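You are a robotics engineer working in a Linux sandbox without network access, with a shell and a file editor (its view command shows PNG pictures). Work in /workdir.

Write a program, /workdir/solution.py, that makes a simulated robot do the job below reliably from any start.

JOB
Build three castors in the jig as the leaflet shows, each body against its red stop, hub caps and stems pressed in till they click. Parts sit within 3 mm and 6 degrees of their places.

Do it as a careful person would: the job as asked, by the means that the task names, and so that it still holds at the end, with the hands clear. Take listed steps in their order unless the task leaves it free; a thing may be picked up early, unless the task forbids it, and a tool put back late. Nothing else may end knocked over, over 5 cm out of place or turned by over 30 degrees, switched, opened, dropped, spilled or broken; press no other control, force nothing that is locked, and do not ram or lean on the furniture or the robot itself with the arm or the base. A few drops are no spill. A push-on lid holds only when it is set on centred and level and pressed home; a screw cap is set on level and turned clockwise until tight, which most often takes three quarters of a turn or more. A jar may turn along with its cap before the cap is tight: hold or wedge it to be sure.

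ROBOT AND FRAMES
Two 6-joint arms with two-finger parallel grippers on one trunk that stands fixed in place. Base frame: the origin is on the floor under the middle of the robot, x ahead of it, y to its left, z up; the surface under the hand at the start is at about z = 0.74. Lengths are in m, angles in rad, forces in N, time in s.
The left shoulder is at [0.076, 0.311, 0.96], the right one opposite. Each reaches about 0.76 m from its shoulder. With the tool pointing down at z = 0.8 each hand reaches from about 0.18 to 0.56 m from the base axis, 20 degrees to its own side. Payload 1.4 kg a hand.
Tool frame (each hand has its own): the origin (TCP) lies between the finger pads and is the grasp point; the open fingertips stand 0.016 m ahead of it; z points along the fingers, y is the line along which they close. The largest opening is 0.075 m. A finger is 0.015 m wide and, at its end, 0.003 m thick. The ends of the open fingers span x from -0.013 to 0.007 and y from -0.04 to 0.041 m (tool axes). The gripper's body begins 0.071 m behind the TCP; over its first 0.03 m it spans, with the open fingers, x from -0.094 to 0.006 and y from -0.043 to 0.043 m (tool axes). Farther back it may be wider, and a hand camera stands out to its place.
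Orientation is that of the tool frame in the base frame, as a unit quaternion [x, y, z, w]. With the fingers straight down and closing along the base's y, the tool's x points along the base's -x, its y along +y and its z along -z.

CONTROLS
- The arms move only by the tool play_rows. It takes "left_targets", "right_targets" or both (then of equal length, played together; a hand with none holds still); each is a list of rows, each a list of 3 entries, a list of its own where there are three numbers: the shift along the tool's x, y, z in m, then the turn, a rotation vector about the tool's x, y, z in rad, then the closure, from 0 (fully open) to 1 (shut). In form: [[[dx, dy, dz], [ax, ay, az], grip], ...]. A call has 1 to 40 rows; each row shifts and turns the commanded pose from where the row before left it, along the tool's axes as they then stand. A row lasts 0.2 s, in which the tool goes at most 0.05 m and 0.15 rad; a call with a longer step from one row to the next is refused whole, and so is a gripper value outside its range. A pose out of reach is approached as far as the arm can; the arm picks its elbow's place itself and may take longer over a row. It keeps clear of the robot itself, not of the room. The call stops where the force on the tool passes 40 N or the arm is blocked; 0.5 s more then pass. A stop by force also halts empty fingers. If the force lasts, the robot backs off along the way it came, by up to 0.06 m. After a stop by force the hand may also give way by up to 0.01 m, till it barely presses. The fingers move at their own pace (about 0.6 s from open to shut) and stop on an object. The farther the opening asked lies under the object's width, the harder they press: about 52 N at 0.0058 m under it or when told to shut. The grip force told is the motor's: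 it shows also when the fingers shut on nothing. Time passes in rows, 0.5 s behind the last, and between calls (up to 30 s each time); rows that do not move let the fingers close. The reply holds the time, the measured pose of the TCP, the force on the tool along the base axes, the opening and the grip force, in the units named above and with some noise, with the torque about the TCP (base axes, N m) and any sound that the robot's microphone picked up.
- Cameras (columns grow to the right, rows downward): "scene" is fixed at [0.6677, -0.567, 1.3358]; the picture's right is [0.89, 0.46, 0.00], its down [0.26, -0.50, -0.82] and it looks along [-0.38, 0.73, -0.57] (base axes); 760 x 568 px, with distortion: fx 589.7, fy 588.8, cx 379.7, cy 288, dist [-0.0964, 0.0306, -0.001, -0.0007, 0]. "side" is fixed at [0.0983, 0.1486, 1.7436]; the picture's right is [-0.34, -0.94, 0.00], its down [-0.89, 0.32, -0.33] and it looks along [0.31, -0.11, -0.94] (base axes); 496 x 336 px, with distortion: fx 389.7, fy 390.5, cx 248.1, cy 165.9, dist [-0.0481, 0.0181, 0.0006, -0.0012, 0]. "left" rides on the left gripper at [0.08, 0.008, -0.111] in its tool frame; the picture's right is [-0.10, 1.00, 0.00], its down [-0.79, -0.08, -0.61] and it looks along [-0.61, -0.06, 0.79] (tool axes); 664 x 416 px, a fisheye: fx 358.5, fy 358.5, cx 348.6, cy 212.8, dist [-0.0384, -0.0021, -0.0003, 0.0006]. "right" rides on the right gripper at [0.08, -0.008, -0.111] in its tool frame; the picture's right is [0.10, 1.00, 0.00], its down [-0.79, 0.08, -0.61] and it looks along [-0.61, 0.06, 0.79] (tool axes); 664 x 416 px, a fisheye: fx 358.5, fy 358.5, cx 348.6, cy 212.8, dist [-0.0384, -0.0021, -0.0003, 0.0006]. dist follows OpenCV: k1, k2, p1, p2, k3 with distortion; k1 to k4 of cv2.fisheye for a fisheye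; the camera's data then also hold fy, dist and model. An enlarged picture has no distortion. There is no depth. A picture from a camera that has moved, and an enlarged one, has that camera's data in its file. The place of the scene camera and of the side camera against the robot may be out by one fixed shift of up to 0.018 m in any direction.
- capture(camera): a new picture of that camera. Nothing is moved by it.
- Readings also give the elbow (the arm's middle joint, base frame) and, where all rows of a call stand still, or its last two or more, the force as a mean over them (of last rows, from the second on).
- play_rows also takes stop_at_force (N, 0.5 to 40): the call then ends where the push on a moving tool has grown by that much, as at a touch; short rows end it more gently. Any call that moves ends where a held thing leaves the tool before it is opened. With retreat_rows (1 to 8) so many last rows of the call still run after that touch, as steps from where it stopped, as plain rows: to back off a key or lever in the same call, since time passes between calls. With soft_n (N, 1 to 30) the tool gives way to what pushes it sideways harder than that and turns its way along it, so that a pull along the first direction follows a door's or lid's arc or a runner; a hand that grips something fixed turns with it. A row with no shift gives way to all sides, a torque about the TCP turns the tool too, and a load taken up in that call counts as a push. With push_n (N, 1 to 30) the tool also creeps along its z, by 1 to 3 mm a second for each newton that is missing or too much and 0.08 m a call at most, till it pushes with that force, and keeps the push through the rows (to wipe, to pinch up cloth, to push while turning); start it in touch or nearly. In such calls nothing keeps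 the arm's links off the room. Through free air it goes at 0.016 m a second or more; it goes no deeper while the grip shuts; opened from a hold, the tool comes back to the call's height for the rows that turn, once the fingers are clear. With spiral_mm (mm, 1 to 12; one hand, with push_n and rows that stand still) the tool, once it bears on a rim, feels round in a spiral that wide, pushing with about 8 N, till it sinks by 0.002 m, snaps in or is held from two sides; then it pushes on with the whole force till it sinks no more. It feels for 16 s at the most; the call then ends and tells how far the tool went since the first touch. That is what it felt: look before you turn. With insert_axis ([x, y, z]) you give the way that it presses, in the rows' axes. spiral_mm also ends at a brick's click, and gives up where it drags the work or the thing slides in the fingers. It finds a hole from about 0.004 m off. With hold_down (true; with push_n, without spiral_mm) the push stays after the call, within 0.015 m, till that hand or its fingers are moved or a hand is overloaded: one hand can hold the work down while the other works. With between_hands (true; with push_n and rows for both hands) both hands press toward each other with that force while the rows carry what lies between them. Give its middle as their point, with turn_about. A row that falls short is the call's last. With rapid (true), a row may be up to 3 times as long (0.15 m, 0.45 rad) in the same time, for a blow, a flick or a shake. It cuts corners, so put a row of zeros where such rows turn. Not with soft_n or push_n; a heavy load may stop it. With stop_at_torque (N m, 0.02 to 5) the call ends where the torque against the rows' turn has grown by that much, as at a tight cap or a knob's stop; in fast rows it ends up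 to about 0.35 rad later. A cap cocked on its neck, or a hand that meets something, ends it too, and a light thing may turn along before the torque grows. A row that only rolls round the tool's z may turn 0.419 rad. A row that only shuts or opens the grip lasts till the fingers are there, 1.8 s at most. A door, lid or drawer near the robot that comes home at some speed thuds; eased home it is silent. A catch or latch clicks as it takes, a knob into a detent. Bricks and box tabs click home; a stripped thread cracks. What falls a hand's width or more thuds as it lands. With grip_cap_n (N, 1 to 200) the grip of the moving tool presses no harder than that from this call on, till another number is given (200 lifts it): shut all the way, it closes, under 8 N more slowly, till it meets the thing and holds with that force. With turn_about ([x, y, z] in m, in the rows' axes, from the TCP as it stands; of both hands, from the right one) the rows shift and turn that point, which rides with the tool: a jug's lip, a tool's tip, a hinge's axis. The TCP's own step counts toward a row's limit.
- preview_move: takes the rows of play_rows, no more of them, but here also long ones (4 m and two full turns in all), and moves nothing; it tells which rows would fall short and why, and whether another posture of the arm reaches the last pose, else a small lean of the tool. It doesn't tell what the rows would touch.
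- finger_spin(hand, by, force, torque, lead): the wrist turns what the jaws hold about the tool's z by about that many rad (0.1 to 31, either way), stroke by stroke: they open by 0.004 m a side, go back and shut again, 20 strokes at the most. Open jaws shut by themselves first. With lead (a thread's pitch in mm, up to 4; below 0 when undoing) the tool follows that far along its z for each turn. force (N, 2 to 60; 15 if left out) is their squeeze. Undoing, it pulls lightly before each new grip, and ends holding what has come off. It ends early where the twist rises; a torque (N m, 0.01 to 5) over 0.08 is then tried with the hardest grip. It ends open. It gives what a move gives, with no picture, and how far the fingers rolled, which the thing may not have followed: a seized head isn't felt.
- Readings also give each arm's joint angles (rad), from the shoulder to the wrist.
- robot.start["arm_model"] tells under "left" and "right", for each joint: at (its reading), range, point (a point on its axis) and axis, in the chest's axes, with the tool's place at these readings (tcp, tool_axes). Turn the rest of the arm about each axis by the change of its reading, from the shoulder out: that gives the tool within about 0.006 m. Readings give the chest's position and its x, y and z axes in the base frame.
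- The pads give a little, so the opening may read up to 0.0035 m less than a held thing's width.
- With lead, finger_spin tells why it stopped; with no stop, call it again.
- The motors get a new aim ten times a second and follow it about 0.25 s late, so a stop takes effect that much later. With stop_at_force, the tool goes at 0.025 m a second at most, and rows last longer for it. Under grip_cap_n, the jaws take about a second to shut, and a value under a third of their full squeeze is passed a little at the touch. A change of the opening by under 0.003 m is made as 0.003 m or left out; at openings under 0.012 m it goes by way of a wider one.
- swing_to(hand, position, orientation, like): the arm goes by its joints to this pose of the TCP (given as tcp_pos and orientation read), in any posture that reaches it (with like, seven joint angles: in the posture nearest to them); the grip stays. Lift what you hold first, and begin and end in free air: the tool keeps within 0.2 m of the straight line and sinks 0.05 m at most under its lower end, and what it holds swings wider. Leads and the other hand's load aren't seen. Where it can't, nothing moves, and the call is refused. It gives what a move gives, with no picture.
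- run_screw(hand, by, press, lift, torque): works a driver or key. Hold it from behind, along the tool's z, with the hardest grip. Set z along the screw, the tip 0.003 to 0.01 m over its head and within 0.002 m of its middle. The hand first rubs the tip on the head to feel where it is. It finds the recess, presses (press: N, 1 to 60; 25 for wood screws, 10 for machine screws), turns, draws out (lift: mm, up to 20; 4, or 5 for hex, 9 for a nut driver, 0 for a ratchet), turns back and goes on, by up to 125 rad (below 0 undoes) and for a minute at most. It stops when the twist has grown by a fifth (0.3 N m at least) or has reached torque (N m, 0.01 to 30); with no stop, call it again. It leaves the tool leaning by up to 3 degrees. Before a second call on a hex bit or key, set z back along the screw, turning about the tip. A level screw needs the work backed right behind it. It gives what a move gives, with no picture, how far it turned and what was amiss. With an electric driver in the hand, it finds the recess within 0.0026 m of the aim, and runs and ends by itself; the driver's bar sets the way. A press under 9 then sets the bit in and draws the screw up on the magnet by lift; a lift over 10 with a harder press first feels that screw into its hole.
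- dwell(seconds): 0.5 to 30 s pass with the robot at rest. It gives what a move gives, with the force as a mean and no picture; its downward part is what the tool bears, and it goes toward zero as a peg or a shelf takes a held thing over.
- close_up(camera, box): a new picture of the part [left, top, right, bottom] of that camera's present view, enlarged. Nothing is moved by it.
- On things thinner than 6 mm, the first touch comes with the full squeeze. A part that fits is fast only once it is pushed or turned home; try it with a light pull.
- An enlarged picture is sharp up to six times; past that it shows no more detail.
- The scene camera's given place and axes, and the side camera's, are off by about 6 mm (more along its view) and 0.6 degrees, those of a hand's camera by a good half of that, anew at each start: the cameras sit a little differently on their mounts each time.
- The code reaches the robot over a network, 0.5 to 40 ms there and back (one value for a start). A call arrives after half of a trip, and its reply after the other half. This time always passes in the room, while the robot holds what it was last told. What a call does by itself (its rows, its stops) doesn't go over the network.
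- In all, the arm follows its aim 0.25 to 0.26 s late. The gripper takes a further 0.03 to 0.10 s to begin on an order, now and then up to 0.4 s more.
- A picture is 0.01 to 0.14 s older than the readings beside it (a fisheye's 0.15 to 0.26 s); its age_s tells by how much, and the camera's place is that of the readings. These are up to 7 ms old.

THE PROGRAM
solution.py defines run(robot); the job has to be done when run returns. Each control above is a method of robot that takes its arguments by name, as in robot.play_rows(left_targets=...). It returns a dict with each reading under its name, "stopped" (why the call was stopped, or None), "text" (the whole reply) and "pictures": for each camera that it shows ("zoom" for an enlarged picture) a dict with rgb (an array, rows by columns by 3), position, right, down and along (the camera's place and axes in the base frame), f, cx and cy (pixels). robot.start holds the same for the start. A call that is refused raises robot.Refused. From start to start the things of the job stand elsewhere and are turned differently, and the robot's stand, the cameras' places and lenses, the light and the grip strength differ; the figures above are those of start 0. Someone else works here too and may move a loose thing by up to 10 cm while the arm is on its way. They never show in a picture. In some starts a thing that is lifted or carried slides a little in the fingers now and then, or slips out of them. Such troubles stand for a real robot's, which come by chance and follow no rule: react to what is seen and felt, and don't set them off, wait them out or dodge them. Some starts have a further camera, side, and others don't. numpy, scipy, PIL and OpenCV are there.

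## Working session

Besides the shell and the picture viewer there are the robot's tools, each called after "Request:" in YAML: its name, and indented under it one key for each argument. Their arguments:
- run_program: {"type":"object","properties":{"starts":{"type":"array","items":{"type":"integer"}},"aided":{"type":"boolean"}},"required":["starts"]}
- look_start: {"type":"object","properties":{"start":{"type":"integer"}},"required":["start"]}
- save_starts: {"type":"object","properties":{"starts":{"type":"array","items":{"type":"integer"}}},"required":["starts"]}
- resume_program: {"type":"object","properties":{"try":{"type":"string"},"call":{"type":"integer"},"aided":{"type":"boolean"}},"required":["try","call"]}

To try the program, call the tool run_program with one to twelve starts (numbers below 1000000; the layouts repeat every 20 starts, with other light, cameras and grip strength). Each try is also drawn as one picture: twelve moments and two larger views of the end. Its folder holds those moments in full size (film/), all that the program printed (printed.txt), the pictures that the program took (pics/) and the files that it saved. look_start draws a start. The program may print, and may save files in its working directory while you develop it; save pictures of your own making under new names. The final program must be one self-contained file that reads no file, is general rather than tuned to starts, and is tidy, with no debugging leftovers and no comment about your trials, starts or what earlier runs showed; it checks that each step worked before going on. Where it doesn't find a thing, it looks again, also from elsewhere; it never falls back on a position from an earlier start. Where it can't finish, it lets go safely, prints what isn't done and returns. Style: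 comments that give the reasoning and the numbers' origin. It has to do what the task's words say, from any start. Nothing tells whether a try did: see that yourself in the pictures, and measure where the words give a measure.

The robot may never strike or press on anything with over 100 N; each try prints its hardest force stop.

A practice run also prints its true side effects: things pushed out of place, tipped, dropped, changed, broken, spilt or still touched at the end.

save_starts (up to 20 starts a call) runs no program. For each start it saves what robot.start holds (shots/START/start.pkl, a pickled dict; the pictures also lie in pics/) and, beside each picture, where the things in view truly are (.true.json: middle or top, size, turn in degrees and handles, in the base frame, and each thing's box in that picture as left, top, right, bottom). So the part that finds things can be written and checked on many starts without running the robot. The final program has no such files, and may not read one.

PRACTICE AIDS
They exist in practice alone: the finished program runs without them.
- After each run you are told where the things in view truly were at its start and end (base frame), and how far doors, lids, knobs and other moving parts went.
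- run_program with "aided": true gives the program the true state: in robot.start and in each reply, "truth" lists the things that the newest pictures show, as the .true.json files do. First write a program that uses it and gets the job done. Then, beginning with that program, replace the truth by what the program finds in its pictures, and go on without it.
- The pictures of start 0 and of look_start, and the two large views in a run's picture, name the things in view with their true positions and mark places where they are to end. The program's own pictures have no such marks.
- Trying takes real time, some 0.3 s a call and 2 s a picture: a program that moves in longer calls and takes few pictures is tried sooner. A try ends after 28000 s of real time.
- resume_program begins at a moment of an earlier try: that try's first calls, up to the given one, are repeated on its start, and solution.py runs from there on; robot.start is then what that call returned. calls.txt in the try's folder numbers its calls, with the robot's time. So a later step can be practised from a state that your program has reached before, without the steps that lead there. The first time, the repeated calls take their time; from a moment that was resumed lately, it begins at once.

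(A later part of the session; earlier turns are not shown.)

```bash
cd /workdir && cat src/40_bench.py src/45_finding.py
```

```text
# ---------------------------------------------------------------- the bench
# From here on all poses are in the jig's frame. The board, which carries the jig and the leaflet's
# stand, was measured in pictures from above.

GROUND = [block(-190, 410, -315, 315, -40, 0, 9), block(-900, 900, -900, 900, -60, -BOARD / MM, 9)]
LEAFLET = Solid(MM * np.array([(x, y, z) for y in (-220, 215) for x, z in ((200, 0), (410, 0), (410, 330), (380, 330))]), 15 * MM)
# Whatever else lies on the table keeps a hand's width from the board; it is taken as 7 cm high.
CLUTTER = block(-400, 600, -800, -420, -10, 70, 20 * MM)
# The forks of a stem's cradle, in the frame of the stem (x down).
FORKS = [block(0, 17, -9, 9, z, z + 4, 2 * MM) for z in (13, 38)]

UPRIGHT = np.eye(4)
CRADLED = pose(rot(EY * np.pi / 2), (0, 0, 17 * MM))
BODY_FLIPPED = pose(rot(EX * np.pi), EZ * BODY_HEIGHT)
BODY_ON_SIDE = pose(rot(EX * np.pi / 2), EZ * 34 * MM)     # on the long face of the socket's block


def toppled(rim, end, length):
    """The lie of a round thing that rests on the rim of its head and on its end; its z points along x."""
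    slope = np.arctan2(rim - end, length)
    return pose(rot(EY * (np.pi / 2 + slope)), (0, 0, rim * np.cos(slope)))


AXLE_LYING = toppled(10 * MM, 4 * MM, 60 * MM)
STEM_LYING = toppled(5.4 * MM, 8 * MM, COLLAR)


def ground(P):
    """The height of what lies under these points: the table, the board or the jig's plate."""
    def within(solid):
        return ((solid.corners.min(0) < P) & (P < solid.corners.max(0)))[..., :2].all(-1)
    return np.where(within(JIG.solids[0]), PLATE, np.where(within(GROUND[0]), 0.0, -BOARD))


def clearance(moving, fixed, enough):
    """The least gap between two lists of (solid, pose), or `enough` if it is more."""
    if not moving or not fixed:
        return enough
    centres, radii = zip(*[(np.array([apply(T, s.middle) for s, T in items]), np.array([s.radius for s, _ in items]))
                           for items in (moving, fixed)])
    apart = np.linalg.norm(centres[0][:, None] - centres[1], axis=2) - radii[0][:, None] - radii[1]
    least = enough
    for i, j in np.argwhere(apart < enough):
        (a, A), (b, B) = moving[i], fixed[j]
        D = inv(B) @ A
        if b.distance(apply(D, a.middle)) - a.radius < least:
            least = min(least, b.distance(apply(D, a.points)).min())
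            if len(b.points) > 8:
                least = min(least, a.distance(apply(inv(D), b.points)).min())
    return least


def root_of(cov):
    values, vectors = np.linalg.eigh(cov)
    return vectors * np.sqrt(np.maximum(values, 0))


class Thing:
    """A loose part: its pose T as last seen, and how it lies on a level surface at height `level`."""

    def __init__(self, shape, place, lie=UPRIGHT):
        self.shape, self.nest = shape, None
        self.rest(place, lie)

    def rest(self, place, lie):
        self.T, self.lie, self.level = place @ lie, lie, place[2, 3]

    def place(self, T=None):
        """The level frame under the thing."""
        P = (self.T if T is None else T) @ inv(self.lie)
        if self.nest is not None and self.lie is UPRIGHT:
            # The axle's play in its nest, and the part's on the axle, come to about a millimetre.
            P[:2, 3] = np.clip(P[:2, 3], *np.add.outer((-1.2 * MM, 1.2 * MM), (0, (self.nest - 1) * PITCH)))
        return flat(*P[:2, 3], self.level, heading(P[:3, 0]))

    def settled(self, T=None):
        """Its pose without the errors in height and tilt that a picture leaves."""
        return self.place(T) @ self.lie

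    def lean(self, T):
        """Takes the pose T, which pictures tell to some 5 degrees and 6 mm of height. Within that, the thing
        keeps its lie; in another one, its lowest point touches the ground if it comes that near."""
        self.T = T
        self.level = float(ground(self.middle()))
        off = gap(self.settled(), T)
        if norm(off[:3]) < 6 * MM and norm(off[3:]) < 5 * DEG:
            self.T = self.settled()
        else:
            lowest = min(corners(self.solids()), key=lambda point: point[2])
            sunk = ground(lowest) - lowest[2]
            T = moved(T, EZ * sunk * (abs(sunk) < 6 * MM))
            self.rest(self.place(T), inv(self.place(T)) @ T)

    def middle(self):
        ends = corners(self.solids())
        return (ends.min(0) + ends.max(0)) / 2

    def solids(self, T=None):
        return [(s, self.T if T is None else T) for s in self.shape.solids]

    def forks(self):
        return [(s, self.T) for s in FORKS] if self.lie is CRADLED else []


class View:
    """What a hand's camera sees from where it stands. If the jig shows, it sets the camera's pose right."""

    def __init__(self, bench, arm, close=None):
        self.bench, self.arm, self.pictures = bench, arm, []
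        self.camera, self.cov = arm.calibration.camera(arm.angles)
        self.hand = [(s, inv(arm.calibration.mount) @ T) for s, T in hand_solids(arm.opening)[:7]]
        self.add(close)

    def add(self, close=None):
        """Takes the whole picture, or an enlarged one that holds the given points."""
        arm = self.arm
        self.pictures.append(self.take(close))
        fit = Fit(self.pictures, JIG, inv(self.camera), 1.3 * root_of(self.cov), self.cover(jig=False))
        note('jig', self, fit)  # DEV
        self.anchor(fit, learn=close is None)

    def anchor(self, fit, learn):
        calibration = self.arm.calibration
        self.anchored = fit.count >= 40 and fit.share > 0.36
        if self.anchored:
            self.camera, self.cov = inv(fit.T), fit.cov
            if learn and fit.share > 0.55:
                calibration.learn(self.arm.angles, self.camera, fit.own_cov)
        self.arm.drift = self.camera @ inv(calibration.camera(self.arm.angles)[0])

    def take(self, points=None):
        arm = self.arm
        if points is None:
            return Picture(arm.call('capture', camera=arm.side)['pictures'][arm.side])
        u = arm.lens.project(apply(inv(self.camera), points))
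        if not self.pictures:
            # A view's first picture should show enough of the jig as well, if it then still enlarges threefold.
            jig = visible_edges(arm.lens, JIG, inv(self.camera), self.cover(jig=False))[1]
            both = np.vstack([u, jig[np.argsort(np.abs(jig - u.mean(0)).max(1))[:60]]])
            u = both if np.ptp(both, axis=0).max() < max(220, 1.3 * np.ptp(u, axis=0).max()) else u
        half = float(np.clip(np.ptp(u, axis=0).max() / 2 + 12, 56, arm.lens.height / 2 - 2))
        middle = np.clip((u.min(0) + u.max(0)) / 2, half + 1, np.array([arm.lens.width, arm.lens.height]) - half - 1)
        box = np.r_[middle - half, middle + half].round().astype(int).tolist()
        return Picture(arm.call('close_up', camera=arm.side, box=box)['pictures']['zoom'])

    def cover(self, but=None, jig=True):
        """All that may stand in the way of the view, in the camera's frame."""
        arm, back = self.arm, inv(self.camera)
        items = list(self.hand)
        if arm.held is not None and arm.held is not but:
            items += arm.held.solids(inv(arm.calibration.mount) @ arm.grasp)
        others = [item for thing in self.bench.standing() if thing is not but for item in thing.solids()]
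        others.append((SLAB, arm.calibration.chest))
        if jig:
            rings = JIG.walls if but is not None and but.shape is AXLE else JIG.rings
            others += [(s, np.eye(4)) for s in JIG.solids[1:] + rings]
        return items + [(s, back @ T) for s, T in others]

    def fit(self, thing, T, root):
        """Fits a thing that should be at T, unsure by `root` along and about the jig's axes."""
        own = adjoint(pose(T[:3, :3].T)) @ root
        both = np.c_[own, adjoint(inv(T)) @ root_of(self.cov)]
        fit = Fit(self.pictures, thing.shape, inv(self.camera) @ T, root_of(both @ both.T), self.cover(thing))
        fit.seen = self.camera @ fit.T
        note('fit', self, fit)  # DEV
        return fit

    def resting(self, thing, sd, yaw_sd=4 * DEG):
        """Looks for a thing where it was last; if it is there, its pose is brought up to date."""
        root = spread([sd, sd, 0.3 * MM], [0.3 * DEG, 0.3 * DEG, yaw_sd])
        fit = self.fit(thing, thing.settled(), root)
        # In a close-up, a highlight or a shadow's edge can catch the fit: set out again from round about.
        for aside in (0 * EX, EX, -EX, EY, -EY) if sd > MM and self.pictures[-1].model is None else ():
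            if clearness(fit) < 0.6:
                start = moved(thing.settled(fit.seen), 1.3 * sd * aside)
                fit = max(fit, self.fit(thing, start, root), key=lambda f: f.borne.sum())
        if fit:
            thing.T = fit.seen
        return fit

    def grounded(self, thing, T):
        """The pose T, shifted along the line of sight until the thing's lowest point is on the ground."""
        points = corners(thing.solids(T))
        sight = points.mean(0) - self.camera[:3, 3]
        return moved(T, sight / sight[2] * (ground(points) - points[:, 2]).max())

    def lookalikes(self, thing):
        """Poses with much the same outline as the thing's: whatever has fallen may lean on an edge,
        and a long part may be mistaken along its axis or end for end."""
        T, middle = thing.T, thing.middle()
        if thing.shape in (AXLE, STEM):
            hinge = unit(np.cross(middle - self.camera[:3, 3], T[:3, 2]))
            axes = [(end * rot(hinge * tilt * DEG) @ T[:3, 2], tilt) for tilt in range(-45, 46, 15) for end in (1, -1)]
            turns = [(rot(EZ * heading(axis)) @ rot(EY * np.arccos(axis[2])), along * MM, tilt)
                     for axis, tilt in axes for along in (range(-6, 7, 6) if tilt else range(-24, 25, 8))]
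        else:
            turns = [(rot(rot(EZ * way * DEG) @ EX * tilt * DEG) @ T[:3, :3], 0, tilt)
                     for tilt in (0, 10, 20, 30) for way in range(0, 360 if tilt else 1, 45)]
        poses = [(pose(R, middle + R[:, 2] * along - R @ apply(inv(T), middle)), tilt) for R, along, tilt in turns]
        return [self.grounded(thing, P) if tilt else P for P, tilt in poses]

    def guesses(self, thing):
        """The clearest few fits to a close-up, for a thing whose lie is in doubt."""
        starts = self.lookalikes(thing)
        del self.pictures[1:]
        self.add(corners([item for start in starts for item in thing.solids(start)]))
        return sorted((self.fit(thing, start, spread(3 * MM, 4 * DEG)) for start in starts), key=clearness)[:-6:-1]

    def refit(self, thing, fit):
        """Sets out from a fit in another view, which leaves little doubt but along that line of sight."""
        doubt = adjoint(pose(fit.seen[:3, :3])) @ root_of(fit.cov)
        return self.fit(thing, fit.seen, np.c_[2.5 * doubt, spread(1 * MM, 1.5 * DEG)])

    def shows(self, thing):
        """Whether the thing's place is near and nearly all in sight."""
        T = inv(self.camera) @ thing.T
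        count = len(visible_edges(self.pictures[0], thing.shape, T, self.cover(thing), border=20)[0])
        return norm(T[:3, 3]) < 0.33 and count > 0.8 * len(visible_edges(self.pictures[0], thing.shape, T, [], -500)[0]) > 0

    def enlarged(self, thing):
        """This view with a close-up of the thing in place of its earlier ones."""
        del self.pictures[1:]
        self.add(corners(thing.solids()))
        return self

    def held_fit(self, pictures, grasp, scales):
        """The pads fix a held thing sideways; in their plane it may slide or pivot."""
        arm, fits = self.arm, []
        back = adjoint(inv(grasp) @ shift(0, 0, 10 * MM))
        for scale in scales:
            root = back @ spread(np.array([1.2 * scale, 0.4, 1.2 * scale]) * MM, np.array([min(scale, 1), 2 * scale, min(scale, 1)]) * DEG)
            fits.append(Fit(pictures, arm.held.shape, inv(arm.calibration.mount) @ grasp, root, self.cover(arm.held)))
        # A freer fit has to be clearly better, or the estimate would wander where the picture tells little.
        return fits[np.argmax([clearness(fit) - 0.03 * k for k, fit in enumerate(fits)])]

    def in_hand(self):
        """Measures how the held thing sits in the fingers, if the pictures tell it clearly."""
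        arm, mount = self.arm, self.arm.calibration.mount
        fit = self.held_fit(self.pictures, arm.grasp, (0.35, 1, 3))
        note('held', self, fit, clearness(fit))  # DEV
        if clearness(fit) < min(arm.clearness - 0.1, 0.58):
            # It may have slid a long way, which it does downward, and have swung about the pads.
            whole, down = [self.take()], unit(-arm.tool()[2, :3] * [1, 0, 1])
            starts = [moved(shift(*PADS) @ pose(rot(EY * swung * DEG), -PADS) @ arm.grasp, down * slid * MM)
                      for slid in range(0, 25, 6) for swung in (0, -18, 18)]
            rough = mount @ max((self.held_fit(whole, start, [2.5]) for start in starts), key=clearness).T
            self.add(corners(arm.held.solids(arm.tool() @ rough)))
            both = whole + self.pictures[-1:]
            fits = [self.held_fit(both, grasp, (0.35, 1)) for grasp in (mount @ fit.T, rough)]
            fit = fits[clearness(fits[1]) > clearness(fits[0]) + 0.03]
            note('slid?', self, fit, clearness(fits[0]), clearness(fits[1]), gap(arm.grasp, mount @ fit.T) * 1e3)  # DEV
        if clearness(fit) > 0.42:
            arm.grasp, arm.clearness = mount @ fit.T, clearness(fit)


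def corners(items):
    return np.vstack([apply(T, s.corners) for s, T in items])


class Bench:
    """All that is known to stand on the table."""

    def __init__(self, arms):
        self.arms, self.things = arms, []
        self.fixtures = [(s, np.eye(4)) for s in GROUND + [LEAFLET, CLUTTER] + JIG.solids + JIG.rings]

    def standing(self):
        return [t for t in self.things if all(t is not arm.held for arm in self.arms)]

    def taken(self):
        return [item for t in self.standing() for item in t.solids()] + [(s, np.eye(4)) for s in JIG.rings + JIG.solids[1:] + [LEAFLET]]

    def vacant(self, point):
        return all(solid.distance(apply(inv(T), point)) > 0 for solid, T in self.taken())

    def has_room(self, thing):
        return clearance(thing.solids(), self.taken(), 0.0) > -2.5 * MM

    def obstacles(self, arm, but=None, others=True):
        items = list(self.fixtures)
        for thing in self.standing():
            items += thing.forks() + (thing.solids() if thing is not but else [])
        for other in self.arms:
            if others and other is not arm:
                items += self.hand(other, other.tool(), other.opening)
        return items

    @staticmethod
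    def hand(arm, T, opening):
        items = [(s, T @ P) for s, P in hand_solids(opening)]
        return items + (arm.held.solids(T @ arm.grasp) if arm.held is not None else [])

    def travel(self, arm, goal, opening=None):
        """Takes the arm to these angles by the lowest way that is clear, so that nothing can fall far."""
        arm.get_in_step()
        obstacles = self.obstacles(arm)
        widest = max(arm.opening, opening or 0)
        start, routes = arm.angles, []
        heights = [arm.tool(a)[2, 3] for a in (start, goal)]
        for level in [-1] + list(np.arange(min(heights) + 0.02, 0.26, 0.02)):
            via = [arm.raised(a, level - z) if level > z else a for a, z in zip((start, goal), heights)]
            path = [start, *via, goal]
            samples = [a for p, q in zip(path, path[1:]) for a in np.linspace(p, q, int(np.abs(q - p).max() / 0.03) + 2)[1:]]
            ends = [arm.tool(a)[:3, 3] for a in (start, goal)]
            spare = 0.0
            for a in samples:
                T = arm.tool(a)
                # Near its ends the way is as tight as they are; in between the hand trails by a centimetre.
                wanted = min(16 * MM, 0.3 * min(norm(T[:3, 3] - end) for end in ends))
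                spare = min(spare, clearance(self.hand(arm, T, widest), obstacles, wanted) - wanted, arm.linkage.off_body(a) - wanted)
                if routes and spare < routes[-1][0]:
                    break
            else:
                routes.append((spare, path))
            if spare >= 0:
                break
        spare, path = routes[-1]
        if spare < -12 * MM:
            raise Trouble('no clear way for the hand')
        arm.follow(path[1:], opening=opening)
        arm.get_in_step()

# ---------------------------------------------------------------- finding parts

CELL, TILE = 2.5 * MM, 24      # the search steps by a cell; a tile of cells shares one outline
SEARCHED = (-230 * MM, 240 * MM, -420 * MM, 360 * MM)     # up to the leaflet, and a strip of table round the board
ALL_ROUND = np.arange(0, 360, 6) * DEG
# The ways in which each part may rest and be turned, the usual ones first.
LIES = {AXLE: [(UPRIGHT, [0.0]), (AXLE_LYING, ALL_ROUND)],
        WHEEL: [(UPRIGHT, [0.0])],
        BODY: [(UPRIGHT, [0.0]), (UPRIGHT, ALL_ROUND), (BODY_FLIPPED, ALL_ROUND), (BODY_ON_SIDE, ALL_ROUND)],
        CAP: [(UPRIGHT, [0.0])],
        STEM: [(CRADLED, [0.0]), (STEM_LYING, ALL_ROUND)]}


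def bare_logarithm(view):
    """The view's log colours, with NaN where the hand or a known thing is in the way."""
    picture = view.pictures[0]
    mask = np.zeros(picture.rgb.shape[:2], np.uint8)
    for solid, T in view.cover():
        cv2.fillConvexPoly(mask, cv2.convexHull(picture.project(apply(T, solid.points)).astype(np.int32)), 1)
    log = cv2.GaussianBlur(np.log(picture.rgb + 10), (0, 0), 0.8)
    log[cv2.dilate(mask, np.ones((7, 7))) > 0] = np.nan
    return log


def outline_scores(view, log, shape, T, offsets):
    """For the shape at T, shifted by each offset: how much of its outline is in sight, and how well that shows."""
    picture, seen = view.pictures[0], inv(view.camera) @ T
    P, u, normal, kind, group = visible_edges(picture, shape, seen, [], border=-150)
    if len(P) < 12:
        return 0.0, 0.0
    few = np.linspace(0, len(P) - 1, min(len(P), 36)).astype(int)
    C, u, normal, kind, group = apply(seen, P[few]), u[few], normal[few], kind[few], group[few]
    slopes = np.stack([(picture.project(C + MM * axis) - u) / MM for axis in view.camera[:3, :3]])
    pixels = (u + (offsets @ slopes.reshape(3, -1)).reshape(len(offsets), -1, 2)).astype(np.float32)
    inside, outside = (cv2.remap(log, pixels + np.float32(side * normal), None, cv2.INTER_NEAREST, borderValue=[np.nan] * 3)
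                       for side in (-2, 2))
    step = inside - outside
    merit = np.where(kind == ANY, np.abs(step).max(2), np.einsum('nkc,kc->nk', step, EDGE_WEIGHTS[kind]))
    merit = np.tanh(1.5 * np.maximum(merit / EDGE_STEP[kind] - 0.2, 0))
    # Steel and rubber are grey: log red over blue is under 0.3 on them, 0.5 on the board and over 1 on cloth.
    tints = [np.abs(side[..., 0] - side[..., 2]) for side in (inside, outside)]
    merit *= np.where(kind == ANY, np.clip(2 - np.maximum(tints[0], tints[1] - 0.5) / 0.3, 0, 1), 1)
    sight, merit = np.isfinite(merit), np.nan_to_num(merit)
    # Any straight edge looks like a shank, so the ends have to show as well.
    shares = [(merit[:, part].sum(1) + 0.2) / (sight[:, part].sum(1) + 1) for part in (group == 0, group > 0) if part.any()]
    return sight.mean(1), sight.mean(1) * np.prod(shares, 0)**(1 / len(shares))


def likely_places(views, shape, lie, yaws, area):
    """(score, place) for the shape, the likeliest first, by how well its outline shows in all the views together."""
    x0, x1, y0, y1 = area
    grid = ground_grid(x0, x1, y0, y1, CELL, 0.0)
    grid[..., 2] = ground(grid)
    centring = shift(*-corners([(s, lie) for s in shape.solids]).mean(0)[:2], 0)
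    tiles = [np.s_[i:i + TILE, j:j + TILE] for i in range(0, grid.shape[0], TILE) for j in range(0, grid.shape[1], TILE)]
    # Beyond 0.42 m a pixel is more than a millimetre, and thin parts fade.
    near = [(view, bare_logarithm(view), [(tile, grid[tile].mean((0, 1))) for tile in tiles]) for view in views]
    near = [(view, log, [(tile, c) for tile, c in centres if norm(c - view.camera[:3, 3]) < 0.42
                         and view.pictures[0].shows(apply(inv(view.camera), c), -30)]) for view, log, centres in near]
    scores = []
    for yaw in yaws:
        sums = np.zeros((2, *grid.shape[:2]))
        for view, log, centres in near:
            own = np.zeros_like(sums)
            for tile, c in centres:
                found = outline_scores(view, log, shape, flat(*c, yaw) @ centring @ lie, (grid[tile] - c).reshape(-1, 3))
                for layer, values in zip(own, found):
                    layer[tile].flat = values * (0.3 / norm(c - view.camera[:3, 3]))**2
            # The views agree only to a cell or so.
            sums += [cv2.dilate(layer, np.ones((3, 3))) for layer in own]
        # Clutter fits any outline a little, wherever it is laid; a part stands out from its surroundings.
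        score = sums[1] / (sums[0] + 0.3)
        scores.append(score - 0.7 * cv2.blur(score, (13, 13)))
    scores = np.array(scores)
    best = scores.max(0)
    return [(best[i, j], flat(*grid[i, j], yaws[scores[:, i, j].argmax()]) @ centring)
            for i, j in peaks(best, 10, 7) if best[i, j] > 0.2]


def candidates(bench, views, shape, lie, yaws, area):
    """(clearness, thing) for what may be such a part and is not yet known, the clearest first."""
    found = []
    for score, place in likely_places(views, shape, lie, yaws, area):
        thing = Thing(shape, place, lie)
        # A part that leans on something seems to reach into it, but not with its middle.
        if bench.vacant(thing.middle()):
            ranges = [norm(view.camera[:3, 3] - place[:3, 3]) for view in views]
            fits = [views[i].resting(thing, 2.5 * MM) for i in np.argsort(ranges)[::-1] if ranges[i] < 0.45]
            found.append((score, clearness(*fits), thing))
            note('candidate', shape.name, score, clearness(*fits), thing.T[:3, 3].round(3) * 1e3, heading(thing.place()[:3, 0]) / DEG)  # DEV
    return [(clear, thing) for score, clear, thing in sorted(found, key=lambda f: -f[0] * f[1]) if clear > 0.3]
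```

```bash
cd /workdir && cat src/50_handling.py
```

```text
# ---------------------------------------------------------------- grips

class Grip:
    """The tool's pose in a part's frame, the width between the pads, and how little the grip is liked.

    A grip that does not `fit` serves only to move or turn a part on the board."""

    def __init__(self, tool, width, cost, fit=True):
        self.tool, self.width, self.cost, self.fit = tool, width * MM, cost, fit


def pinch(tilt, height, beyond=None):
    """The tool's pose with its pads on the z axis, leaning outward (towards x) by tilt degrees.

    The lower corner of the fingertip is `height` mm up, the leading one reaches `beyond` mm past the axis.
    """
    R = rot(-EY * tilt * DEG) @ FINGERS_DOWN
    tips = np.array([(FINGER_FRONT, 0, FINGER[0][0]), (FINGER[0][1], 0, FINGER[0][0])]) @ R.T
    beyond = 6 * np.cos(tilt * DEG) + 4 * abs(np.sin(tilt * DEG)) if beyond is None else beyond
    way = -1 if tilt < 0 else 1
    return pose(R, MM * np.array([way * (beyond - (way * tips[:, 0]).max()), 0, height - tips[:, 2].min()]))


def lean_cost(tilt):
    """A lean of 15 degrees puts the wrist over the fingertips. More lean reaches farther but sees worse;
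    an inward lean gets at what lies close to the robot's body."""
    return ((tilt - 15) / 30)**2


def upright_grips(width, height, tilts):
    return [Grip(pinch(tilt, height), width, lean_cost(tilt)) for tilt in tilts]


def body_grips():
    """By two flat faces of the socket's block, which square it, short of where the body widens.

    The finger's back slopes at 42 degrees, so the less the tool leans, the less of the block it gets."""
    def before(wall, tilt):
        height = max(3, 8 - tilt / 4)
        return pinch(tilt, height, wall - max(3, 0.5 + (BODY_HEIGHT / MM - height) * np.tan((42 - tilt) * DEG)))
    along = [Grip(shift(0, -23 * MM, 0) @ before(-26.1, tilt), 21.8, ((tilt - 26) / 18)**2) for tilt in (4, 11, 18, 25, 32, 39)]
    # Across the block's ends a finger is where the stop would be.
    across = [flat(-19 * MM, 0, 0, np.pi / 2) @ before(-22.3, tilt) for tilt in (18, 28, 38)]
    across.append(flat(-19 * MM, -29.5 * MM, 0, -np.pi / 2) @ pinch(0, 3))
    # By the boss and the flat beside it. Leaning steeply, two quarter turns right a body that fell on its back.
    boss = [inv(lie) @ flat(0, 0, 0, lie[2, 2] * way * DEG) @ pinch(tilt, 4, 5) for lie in (UPRIGHT, BODY_FLIPPED)
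            for way, tilts in ((249, (0, 20, 40, 46)), (69, (20, 0, -30, -36))) for tilt in tilts]
    return along + [Grip(tool, 42, 1, fit=False) for tool in across] + [Grip(tool, 40, 3, fit=False) for tool in boss]


def stem_grips():
    """By the outer end, 2.5 mm short of the cradle's fork; less deep for a stem that lies on the board."""
    level = pose(rot(-EY * np.pi / 2))
    fitting = [Grip(level @ pinch(tilt, -depth, 10.5), 11, cost + ((tilt - 30) / 20)**2)
               for tilt in range(8, 46, 6) for depth, cost in ((4 + tilt / 9, 0), (3.8, 1.5))]
    # A fallen stem is taken by whichever end is free, and from either side.
    return fitting + [Grip(shift(0, 0, z * MM) @ level @ flat(0, 0, 0, way) @ pinch(tilt, -3.8, 4), width, 3, fit=False)
                      for z, width in ((8, 11), (37, 10)) for way in (0, np.pi) for tilt in range(-36, 55, 18)]


# For each part: the room for the open fingers on each side, the squeeze in N, and the grips.
Handling = namedtuple('Handling', 'room squeeze grips')
HANDLING = {
    # Above the lowest 5 mm, which sink into the nest's ring.
    WHEEL: Handling(8 * MM, 30, upright_grips(50, 5, range(-24, 50, 8))),
    BODY: Handling(7 * MM, 60, body_grips()),
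    CAP: Handling(9 * MM, 200, upright_grips(22, 1.8, [-12, *range(8, 50, 6)])),
    # The steep grips near the tip stand a fallen axle up, those across its middle only carry it.
    AXLE: Handling(12 * MM, 30, upright_grips(8, 34, [-16, *range(0, 57, 8)])
                   + [Grip(pinch(tilt, 40, 4.3), 8, 3) for tilt in (58, 62, -52, -56, -60)]
                   + [Grip(pinch(tilt, 22, 5), 8, 1 + abs(abs(tilt) - 96) / 15) for tilt in (96, -96, 84, -84, 110, -110, 122, -72)]),
    STEM: Handling(9 * MM, 200, stem_grips()),
}
RELEASE_ROOM = 5 * MM
# In the tool's frame: the stem's axis when the fingers' straight edge lies on its shank.
SHANK = np.array([FINGER_FRONT + 5.5, 0, 11]) * MM
# The least bend of the elbow to take a part and to fit one. Nearly stretched, the arm sags unevenly
# and lands 2 mm off; bent by 0.75 rad and more, it lands within 1 mm.
BEND_TO_TAKE, BEND_TO_FIT = 0.4, 0.7
FROM_ABOVE = EZ * 0.05

# How a part is to be moved: by which arm and grip, and the tool's poses where it takes it and lets it go.
Way = namedtuple('Way', 'cost arm grip take leave')
NO_WAY = Way(np.inf, None, None, None, None)


def cheapest(options):
    return min(options, key=lambda option: option[0], default=None)


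def spins(shape, T):
    """The turns about its axis that leave a part the same and the pads upright."""
    if shape is BODY:
        return [0.0]
    if abs(T[2, 2]) > 0.7:
        return np.arange(0, 360, 12) * DEG
    return [0.0] if shape is STEM else [0.0, np.pi]


def overlap(thing, tool):
    """How far the fingertips reach below the thing's top."""
    return corners(thing.solids())[:, 2].max() - corners([(FINGERS[1][0], tool)])[:, 2].min()


class Lost(Trouble):
    """A part is not where it was."""

    def __init__(self, thing):
        super().__init__(f'a {thing.shape.name} is not where it was')
        self.thing = thing


class Seat:
    """Where a part ends: its pose, the way it goes in and from how far, and its point that must hit."""

    def __init__(self, T, direction, depth, capture, mouth=(0, 0, 0), let_go=0.0, turn=0.0):
        self.T, self.direction, self.depth, self.mouth = T, np.array(direction, float), depth, np.array(mouth, float)
        self.capture, self.let_go = capture, let_go
        self.target = apply(T, self.mouth) - self.direction * depth
        self.turned = T @ flat(0, 0, 0, turn) @ inv(T)
        self.approach = -self.direction * (depth - let_go + 25 * MM)

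    def release(self):
        return moved(self.T, -self.direction * self.let_go)

    def seen_in(self, view):
        return self


class Socket(Seat):
    """A stem's seat. It goes with the body, which has half a millimetre of play on its axle and can swing."""

    def __init__(self, body):
        T = body.T @ STEM_IN_BODY
        super().__init__(T, T[:3, 2], STEM_PIN, 1.5 * MM, EZ * STEM_LENGTH)
        # A tip that meets the rim slides downward as the wrist gives, so it had better be high than low.
        self.target[2] += 0.5 * MM
        self.body, self.approach = body, self.approach + EZ * 12 * MM

    def seen_in(self, view):
        view.add(self.target + np.array(list(itertools.product((0, 0.02), (-0.012, 0.012), (-0.01, 0.01)))))
        if not view.resting(self.body, 0.4 * MM, 1.2 * DEG):
            view.resting(self.body, 1.1 * MM, 6 * DEG)
        return Socket(self.body)


class Hands:
    """Takes parts, carries them and puts them down or in."""

    def __init__(self, bench):
        self.bench, self.working = bench, None
        self.failures = Counter()      # by (arm, grip), so that another try goes about it differently

    # -- planning

    @staticmethod
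    def hold_cost(arm, tool, opening, bend, obstacles, approach=FROM_ABOVE):
        """How awkward it is for the open hand to stand there, coming that way; None if it cannot."""
        linkage, a = arm.linkage, arm.solve(tool, 0.1)
        if a is None or linkage.bend(a) < bend:
            return None
        before = [arm.solve(moved(tool, way)) for way in (approach, approach * [1, 1, 0])]
        if any(b is None for b in before):
            return None
        # The commanded pose, which the robot keeps off its body, lies some 5 mm from the true one.
        off_body = min(linkage.off_body(b) for b in (a, (a + before[0]) / 2, *before))
        if off_body < 6 * MM:
            return None
        hand = [(s, tool @ P) for s, P in hand_solids(opening)]
        if clearance(hand, obstacles, 0.6 * MM) < 0.5 * MM:
            return None
        # What lies under the fingertips is known well; with the hand lifted, what stands beside them tells.
        beside = clearance([(s, moved(T, EZ * 8 * MM)) for s, T in hand], obstacles, 8 * MM)
        if beside < 2 * MM:
            return None
        posture = 0.03 / linkage.room(a)**2 + 0.15 / (linkage.bend(a) - bend + 0.25)**2 + 0.15 * a[5]**2 + 0.5 * a[4]**2
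        return 2 * (1 - beside / (8 * MM)) + max(0, 2.75 - off_body / (8 * MM))**2 + posture

    def holds(self, thing, T, seat=None):
        """For each (arm, grip) that can be had on the thing at T, lying there or going into that seat:
        the least cost and the tool's pose."""
        (room, _, grips), bend, approach, found = HANDLING[thing.shape], BEND_TO_TAKE, FROM_ABOVE, {}
        if seat is not None:
            room, bend, approach, grips = RELEASE_ROOM, BEND_TO_FIT, seat.approach, [grip for grip in grips if grip.fit]
        for arm in self.bench.arms:
            obstacles = self.bench.obstacles(arm, but=thing, others=False)
            for grip in grips:
                opening = min(grip.width + 2 * room, WIDEST)
                tools = [T @ flat(0, 0, 0, spin) @ grip.tool for spin in spins(thing.shape, T)]
                costs = [(self.hold_cost(arm, tool, opening, bend, obstacles, approach), tool) for tool in tools if tool[2, 2] < -0.3]
                best = cheapest([option for option in costs if option[0] is not None])
                if best is not None:
                    found[arm, grip] = (best[0] + grip.cost / 2 + self.failures[arm, grip], best[1])
        return found

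    def transfer(self, start, end):
        """The best Way from one set of holds to another; its cost is infinite if they have none in common."""
        return cheapest([Way(cost + end[arm, grip][0] + 0.3 * (arm is not self.working), arm, grip, tool, end[arm, grip][1])
                         for (arm, grip), (cost, tool) in start.items() if (arm, grip) in end]) or NO_WAY

    # -- moving

    def park(self, arm):
        self.bench.travel(arm, arm.linkage.drawn_in(12 * DEG))

    def use(self, arm):
        if self.working not in (None, arm):
            self.park(self.working)
        self.working = arm

    def hover(self, arm, tool, lift, opening=None):
        a = arm.solve(moved(tool, lift))
        if a is None:
            a = arm.solve(tool)
            if a is None:
                raise Trouble('out of reach')
            a = arm.raised(a, lift[2])
        self.bench.travel(arm, a, opening)

    def take_hold(self, thing, way):
        """Looks from above, goes down, looks again between the fingers and shuts them."""
        bench, arm, width = self.bench, way.arm, way.grip.width
        room, arm.squeeze, _ = HANDLING[thing.shape]
        planned, over = inv(thing.settled()) @ way.take, overlap(thing, way.take)
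        self.use(arm)
        arm.grip = way.grip
        self.hover(arm, way.take, EZ * (over + 22 * MM), min(width + 2 * room, WIDEST))
        view = View(bench, arm)
        for other in bench.standing():
            # Someone may have moved a neighbour to where the fingers are going.
            if other is not thing and other.nest is None and norm(other.middle() - thing.middle()) < 0.15 and view.shows(other):
                if not view.resting(other, 3 * MM) and not view.enlarged(other).resting(other, 3 * MM):
                    raise Lost(other)
        view.resting(thing, 5 * MM, 8 * DEG)
        if not view.enlarged(thing).resting(thing, 1.5 * MM):
            raise Lost(thing)
        try:
            above = moved(thing.T @ planned, EZ * (over + 8 * MM))
            arm.follow(arm.line(arm.tool(), above) + arm.line(above, thing.T @ planned), 8 * MM)
            self.settle_round(arm, thing, planned)
            arm.set_opening(width + 5 * MM)
            arm.set_opening(0)
            note('shut', arm.opening * 1e3, arm.reply[arm.side + '_finger_force'])  # DEV
            if not self.holding(arm):
                raise Lost(thing)
        except Trouble:
            arm.get_in_step()
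            arm.set_opening(width + 2 * room)
            arm.rise(over + 22 * MM)
            raise
        bench.fixtures += thing.forks()
        # Of the part's offset from the planned grip, the shut pads leave what lies in their plane.
        arm.grasp = nudge(gap(arm.tool(), thing.T @ planned) * [1, 0, 1, 0, 1, 0]) @ inv(planned)
        arm.held, arm.clearness = thing, 1.0

    def settle_round(self, arm, thing, planned):
        """Corrects the open fingers' place until the pads stand beside the part to a millimetre or two."""
        for attempt in range(6):
            view = View(self.bench, arm, corners(thing.solids()))
            # If it does not show in the hand's shadow, the look from above stands; the opening will tell.
            if not view.resting(thing, 1.5 * MM, 2 * DEG):
                view.resting(thing, 4 * MM, 5 * DEG)
            pads = apply(arm.tool(), PADS)
            miss = apply(thing.T @ planned, PADS) - pads
            note('pick miss', miss * 1e3, gap(arm.tool(), thing.T @ planned)[3:] / DEG)  # DEV
            if (np.abs(miss) < np.array([1.4, 1.4, 1.0]) * MM * (1 + attempt / 3)).all():
                return
            # A hand that stays well above its place, try as it may, stands on something.
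            if norm(miss) > 10 * MM or attempt > 0 and miss[2] < -4 * MM:
                break
            arm.follow(arm.steer(pads, miss + EZ * 6 * MM, miss), 3 * MM)
        raise Trouble(f'the fingers do not get round the {thing.shape.name}')

    def pick(self, thing, way):
        self.take_hold(thing, way)
        way.arm.rise(25 * MM)

    @staticmethod
    def holding(arm):
        """The pads give by up to 3.5 mm."""
        return -4.5 * MM < arm.opening - arm.grip.width < 1.5 * MM

    def look_at_held(self, arm, view):
        if not self.holding(arm):
            raise Trouble(f'the {arm.held.shape.name} has left the fingers')
        view.in_hand()

    @staticmethod
    def bringing(arm, tool, T):
        """The pose near `tool` that puts the held part at T; a round part may be turned any way about its axis."""
        if arm.held.shape is not BODY:
            now = tool[:3, :3] @ arm.grasp[:3, :3]
            T = pose(swing(now[:, 2], T[:3, 2]) @ now, T[:3, 3])
        return T @ inv(arm.grasp)

    @staticmethod
    def let_go(arm):
        """Opens where the hand stands and goes up until it is clear of the part; from a castor's side, first back."""
        thing = arm.held
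        arm.relax()
        thing.T, arm.held = arm.tool() @ arm.grasp, None
        arm.set_opening(arm.grip.width + 2 * RELEASE_ROOM)
        if thing.shape is STEM and thing.T[2, 3] > 25 * MM:
            arm.glide(moved(arm.tool(), -thing.T[:3, 2] * [1, 1, 0] * 12 * MM))
        arm.rise(overlap(thing, arm.tool()) + 25 * MM)

    def set_down(self, arm, tool, place, lie):
        thing = arm.held
        self.hover(arm, tool, EZ * 25 * MM)
        view = View(self.bench, arm)
        view.add(corners(thing.solids(arm.tool() @ arm.grasp)))
        self.look_at_held(arm, view)
        tool = self.bringing(arm, tool, place @ lie)
        above = moved(tool, EZ * 10 * MM)
        arm.follow(arm.line(arm.tool(), above) + arm.line(above, moved(tool, -EZ * 2.5 * MM)), 4 * MM, free=False)
        note('set down', (arm.tool()[2, 3] - tool[2, 3]) * 1e3, arm.load(tool[:3, 3]))  # DEV
        self.let_go(arm)
        thing.rest(place, lie)

    # -- fitting

    @staticmethod
    def surroundings(arm, seat):
        """The held part, and the nest under it."""
        nest = [(JIG.rings[int(round(seat.T[1, 3] / PITCH)) + 1], np.eye(4))]
        return corners(arm.held.solids(arm.tool() @ arm.grasp) + nest)

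    @staticmethod
    def depth(arm, seat, force=0.0):
        mouth = apply(arm.tool() @ arm.grasp, seat.mouth)
        return (mouth - arm.give(mouth, force * seat.direction) - seat.target) @ seat.direction

    def line_up(self, arm, seat, tool, aside):
        """Brings the held part to 3 mm before its seat. Returns the seat as last seen, and the miss that is left.

        An approach lands within about 0.8 mm, differently each time; it is repeated until one lands well."""
        def entry():
            T = seat.turned @ seat.T
            return moved(T, seat.target + aside - apply(T, seat.mouth) - seat.direction * 3 * MM)

        def approach(near):
            far = moved(near, -seat.direction * 9 * MM)
            return arm.line(arm.tool(), far) + arm.line(far, near)

        path, usual = approach(self.bringing(arm, tool, entry())), np.zeros(3)
        for attempt in range(12):
            arm.get_in_step()
            arm.follow(path, 4 * MM)
            view = View(self.bench, arm, self.surroundings(arm, seat))
            seat = seat.seen_in(view)
            self.look_at_held(arm, view)
            mouth = apply(arm.tool() @ arm.grasp, seat.mouth)
            ahead = (seat.target - mouth) @ seat.direction
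            miss = seat.target + aside - mouth - seat.direction * ahead
            near = self.bringing(arm, arm.tool(), entry())
            askew = norm(gap(arm.tool(), near)[3:])
            note('line up', 'ahead', ahead * 1e3, 'miss', miss * 1e3, 'askew', askew / DEG)  # DEV
            if askew > (1.2 + 0.15 * attempt) * DEG or norm(miss) > 4 * MM:
                path = approach(near)
            elif norm(miss) < seat.capture * (0.45 + 0.04 * attempt) and ahead < 7 * MM:
                return seat, miss
            else:
                # A miss that comes again and again is allowed for.
                usual += 0.3 * miss * (attempt > 0)
                way = 0.85 * miss + usual + seat.direction * (ahead - 3 * MM)
                path = arm.steer(mouth, way - seat.direction * 8 * MM, way)
        raise Trouble(f'the {arm.held.shape.name} would not line up')

    def enter(self, arm, seat, tool):
        """Gets the part started. What pictures tell worst is the distance, so further tries go round the aim."""
        across = np.linalg.svd(seat.direction[None])[2][1:]
        along = unit(across @ (seat.target - apply(arm.tool(), arm.calibration.mount[:3, 3])) @ across)
        for i, j in ((0, 0), (0, 0), (-1, 0), (1, 0), (0, 1), (0, -1), (-2, 0), (2, 0)):
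            aside = 0.8 * MM * (i * along + j * np.cross(seat.direction, along))
            seat, miss = self.line_up(arm, seat, tool, aside)
            mouth, trial = apply(arm.tool() @ arm.grasp, seat.mouth), min(7 * MM, seat.depth + 2 * MM)
            arm.follow(arm.steer(mouth, 0.4 * miss + seat.direction * (trial - self.depth(arm, seat))), 1.2 * MM, free=False)
            slack, pushing = arm.aim.copy(), arm.pushing(mouth, seat.direction)
            for force in (0, 1.5, 3):
                if force:
                    arm.play(np.linspace(arm.aim, slack + force * pushing, 4)[1:])
                note('tried', aside * 1e3, force, self.depth(arm, seat, force) * 1e3, arm.load(seat.target))  # DEV
                if self.depth(arm, seat, force) > min(4.5 * MM, seat.depth - 0.3 * MM):
                    return seat
            arm.relax()
            arm.glide(moved(arm.tool(), -seat.direction * 10 * MM), 4 * MM, free=False)
        raise Trouble(f'the {arm.held.shape.name} would not go in')

    def slide_home(self, arm, seat):
        end = moved(seat.release(), seat.direction * (0 if seat.let_go else 1.5 * MM))
        down, home = (self.bringing(arm, arm.tool(), T) for T in (moved(seat.turned @ end, -seat.direction * 4 * MM), end))
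        arm.follow(arm.line(arm.tool(), down) + arm.line(down, home), 4 * MM, free=False)
        note('home', (self.depth(arm, seat) - seat.depth) * 1e3, arm.load(seat.target))  # DEV

    def press(self, arm, seat):
        """Pushes ever harder until there is a click (such fits take 5 to 25 N), and eases off again."""
        arm.relax()
        point, clicks = apply(arm.tool(), PADS), arm.clicks
        stroke = max(seat.depth - self.depth(arm, seat), 0) + 1 * MM
        slack = arm.aim + arm.steer(point, seat.direction * stroke)[0] - arm.angles
        pushing = arm.pushing(point, seat.direction)
        for force in range(3, 34, 3):
            arm.play(np.linspace(arm.aim, slack + force * pushing, 4)[1:])
            note('press', force, arm.load(point), arm.reply[arm.side + '_force'], (apply(arm.tool(), PADS) - point) * 1e3, (self.depth(arm, seat, force) - seat.depth) * 1e3)  # DEV
            if arm.clicks > clicks:
                break
        arm.play(np.linspace(arm.aim, slack, 3 + force // 3)[1:])

    @staticmethod
    def vice(stem, tilt):
        """The tool's pose with one pad behind the red stop and the other's straight edge on the stem's shank."""
        R = rot(-EZ * np.pi / 2) @ rot(-EY * tilt) @ FINGERS_DOWN
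        shank, collar = apply(stem.T, np.outer((16 * MM, COLLAR), EZ))
        return pose(R, np.r_[(collar[0] + STOP_BACK) / 2, shank[1:]] - R @ SHANK)

    def clamp(self, stem, bite):
        """Presses a started stem home with the fingers as a vice, between its collar and the back of the stop.

        The jig lies loose and slides at some 10 N, less than a stem takes; the vice puts no load on it."""
        bench, ways = self.bench, []
        for arm, tilt in itertools.product(bench.arms, np.arange(4, 17, 3) * DEG):
            cost = self.hold_cost(arm, self.vice(stem, tilt), WIDEST, BEND_TO_TAKE, bench.obstacles(arm, stem, False))
            if cost is not None:
                ways.append((cost + (tilt / (8 * DEG) - 1)**2, arm, tilt))
        if not ways:
            raise Trouble('no hand can press the stem')
        _, arm, tilt = cheapest(ways)
        self.use(arm)
        arm.squeeze = 200
        self.hover(arm, moved(self.vice(stem, tilt), -EY * 2 * MM), EZ * 55 * MM, WIDEST)
        if not View(bench, arm).enlarged(stem).resting(stem, 1.5 * MM, 2 * DEG):
            raise Trouble('the stem is not to be seen')
        beside = moved(self.vice(stem, tilt), -EY * 2 * MM)
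        above = moved(beside, EZ * 45 * MM)
        arm.follow(arm.line(arm.tool(), above) + arm.line(above, beside), 6 * MM, free=False)
        for _ in range(6):
            View(bench, arm, corners(stem.solids() + [(FINGERS[1][0], arm.tool())])).resting(stem, 1.2 * MM, 1.5 * DEG)
            edge = apply(arm.tool(), SHANK)
            miss = apply(self.vice(stem, tilt), SHANK) - edge
            note('vice miss', miss * 1e3, gap(arm.tool(), self.vice(stem, tilt))[3:] / DEG)  # DEV
            if miss[1] < 0.4 * MM and abs(miss[0]) < 4 * MM and abs(miss[2]) < 3 * MM:
                break
            arm.follow(arm.steer(edge, miss + np.array([0, -2.5, 6]) * MM, miss + EY * bite), 2 * MM, free=False)
        arm.set_opening(STOP_BACK - apply(stem.T, EZ * COLLAR)[0] + 4 * MM, relaxed=False)
        arm.set_opening(0, relaxed=False)
        arm.play([], rest=2)
        note('clamped', arm.opening * 1e3, arm.reply[arm.side + '_finger_force'], arm.load(edge), arm.clicks)  # DEV
        # Drawn away from the shank before it opens, the finger cannot swing the body off its stop again.
        arm.follow(arm.steer(edge, -EY * 2.5 * MM), 2 * MM, free=False)
        arm.set_opening(WIDEST, relaxed=False)
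        arm.follow(arm.steer(apply(arm.tool(), SHANK), -EY * 3 * MM), 2 * MM, free=False)
        arm.rise(55 * MM, 6 * MM)
```

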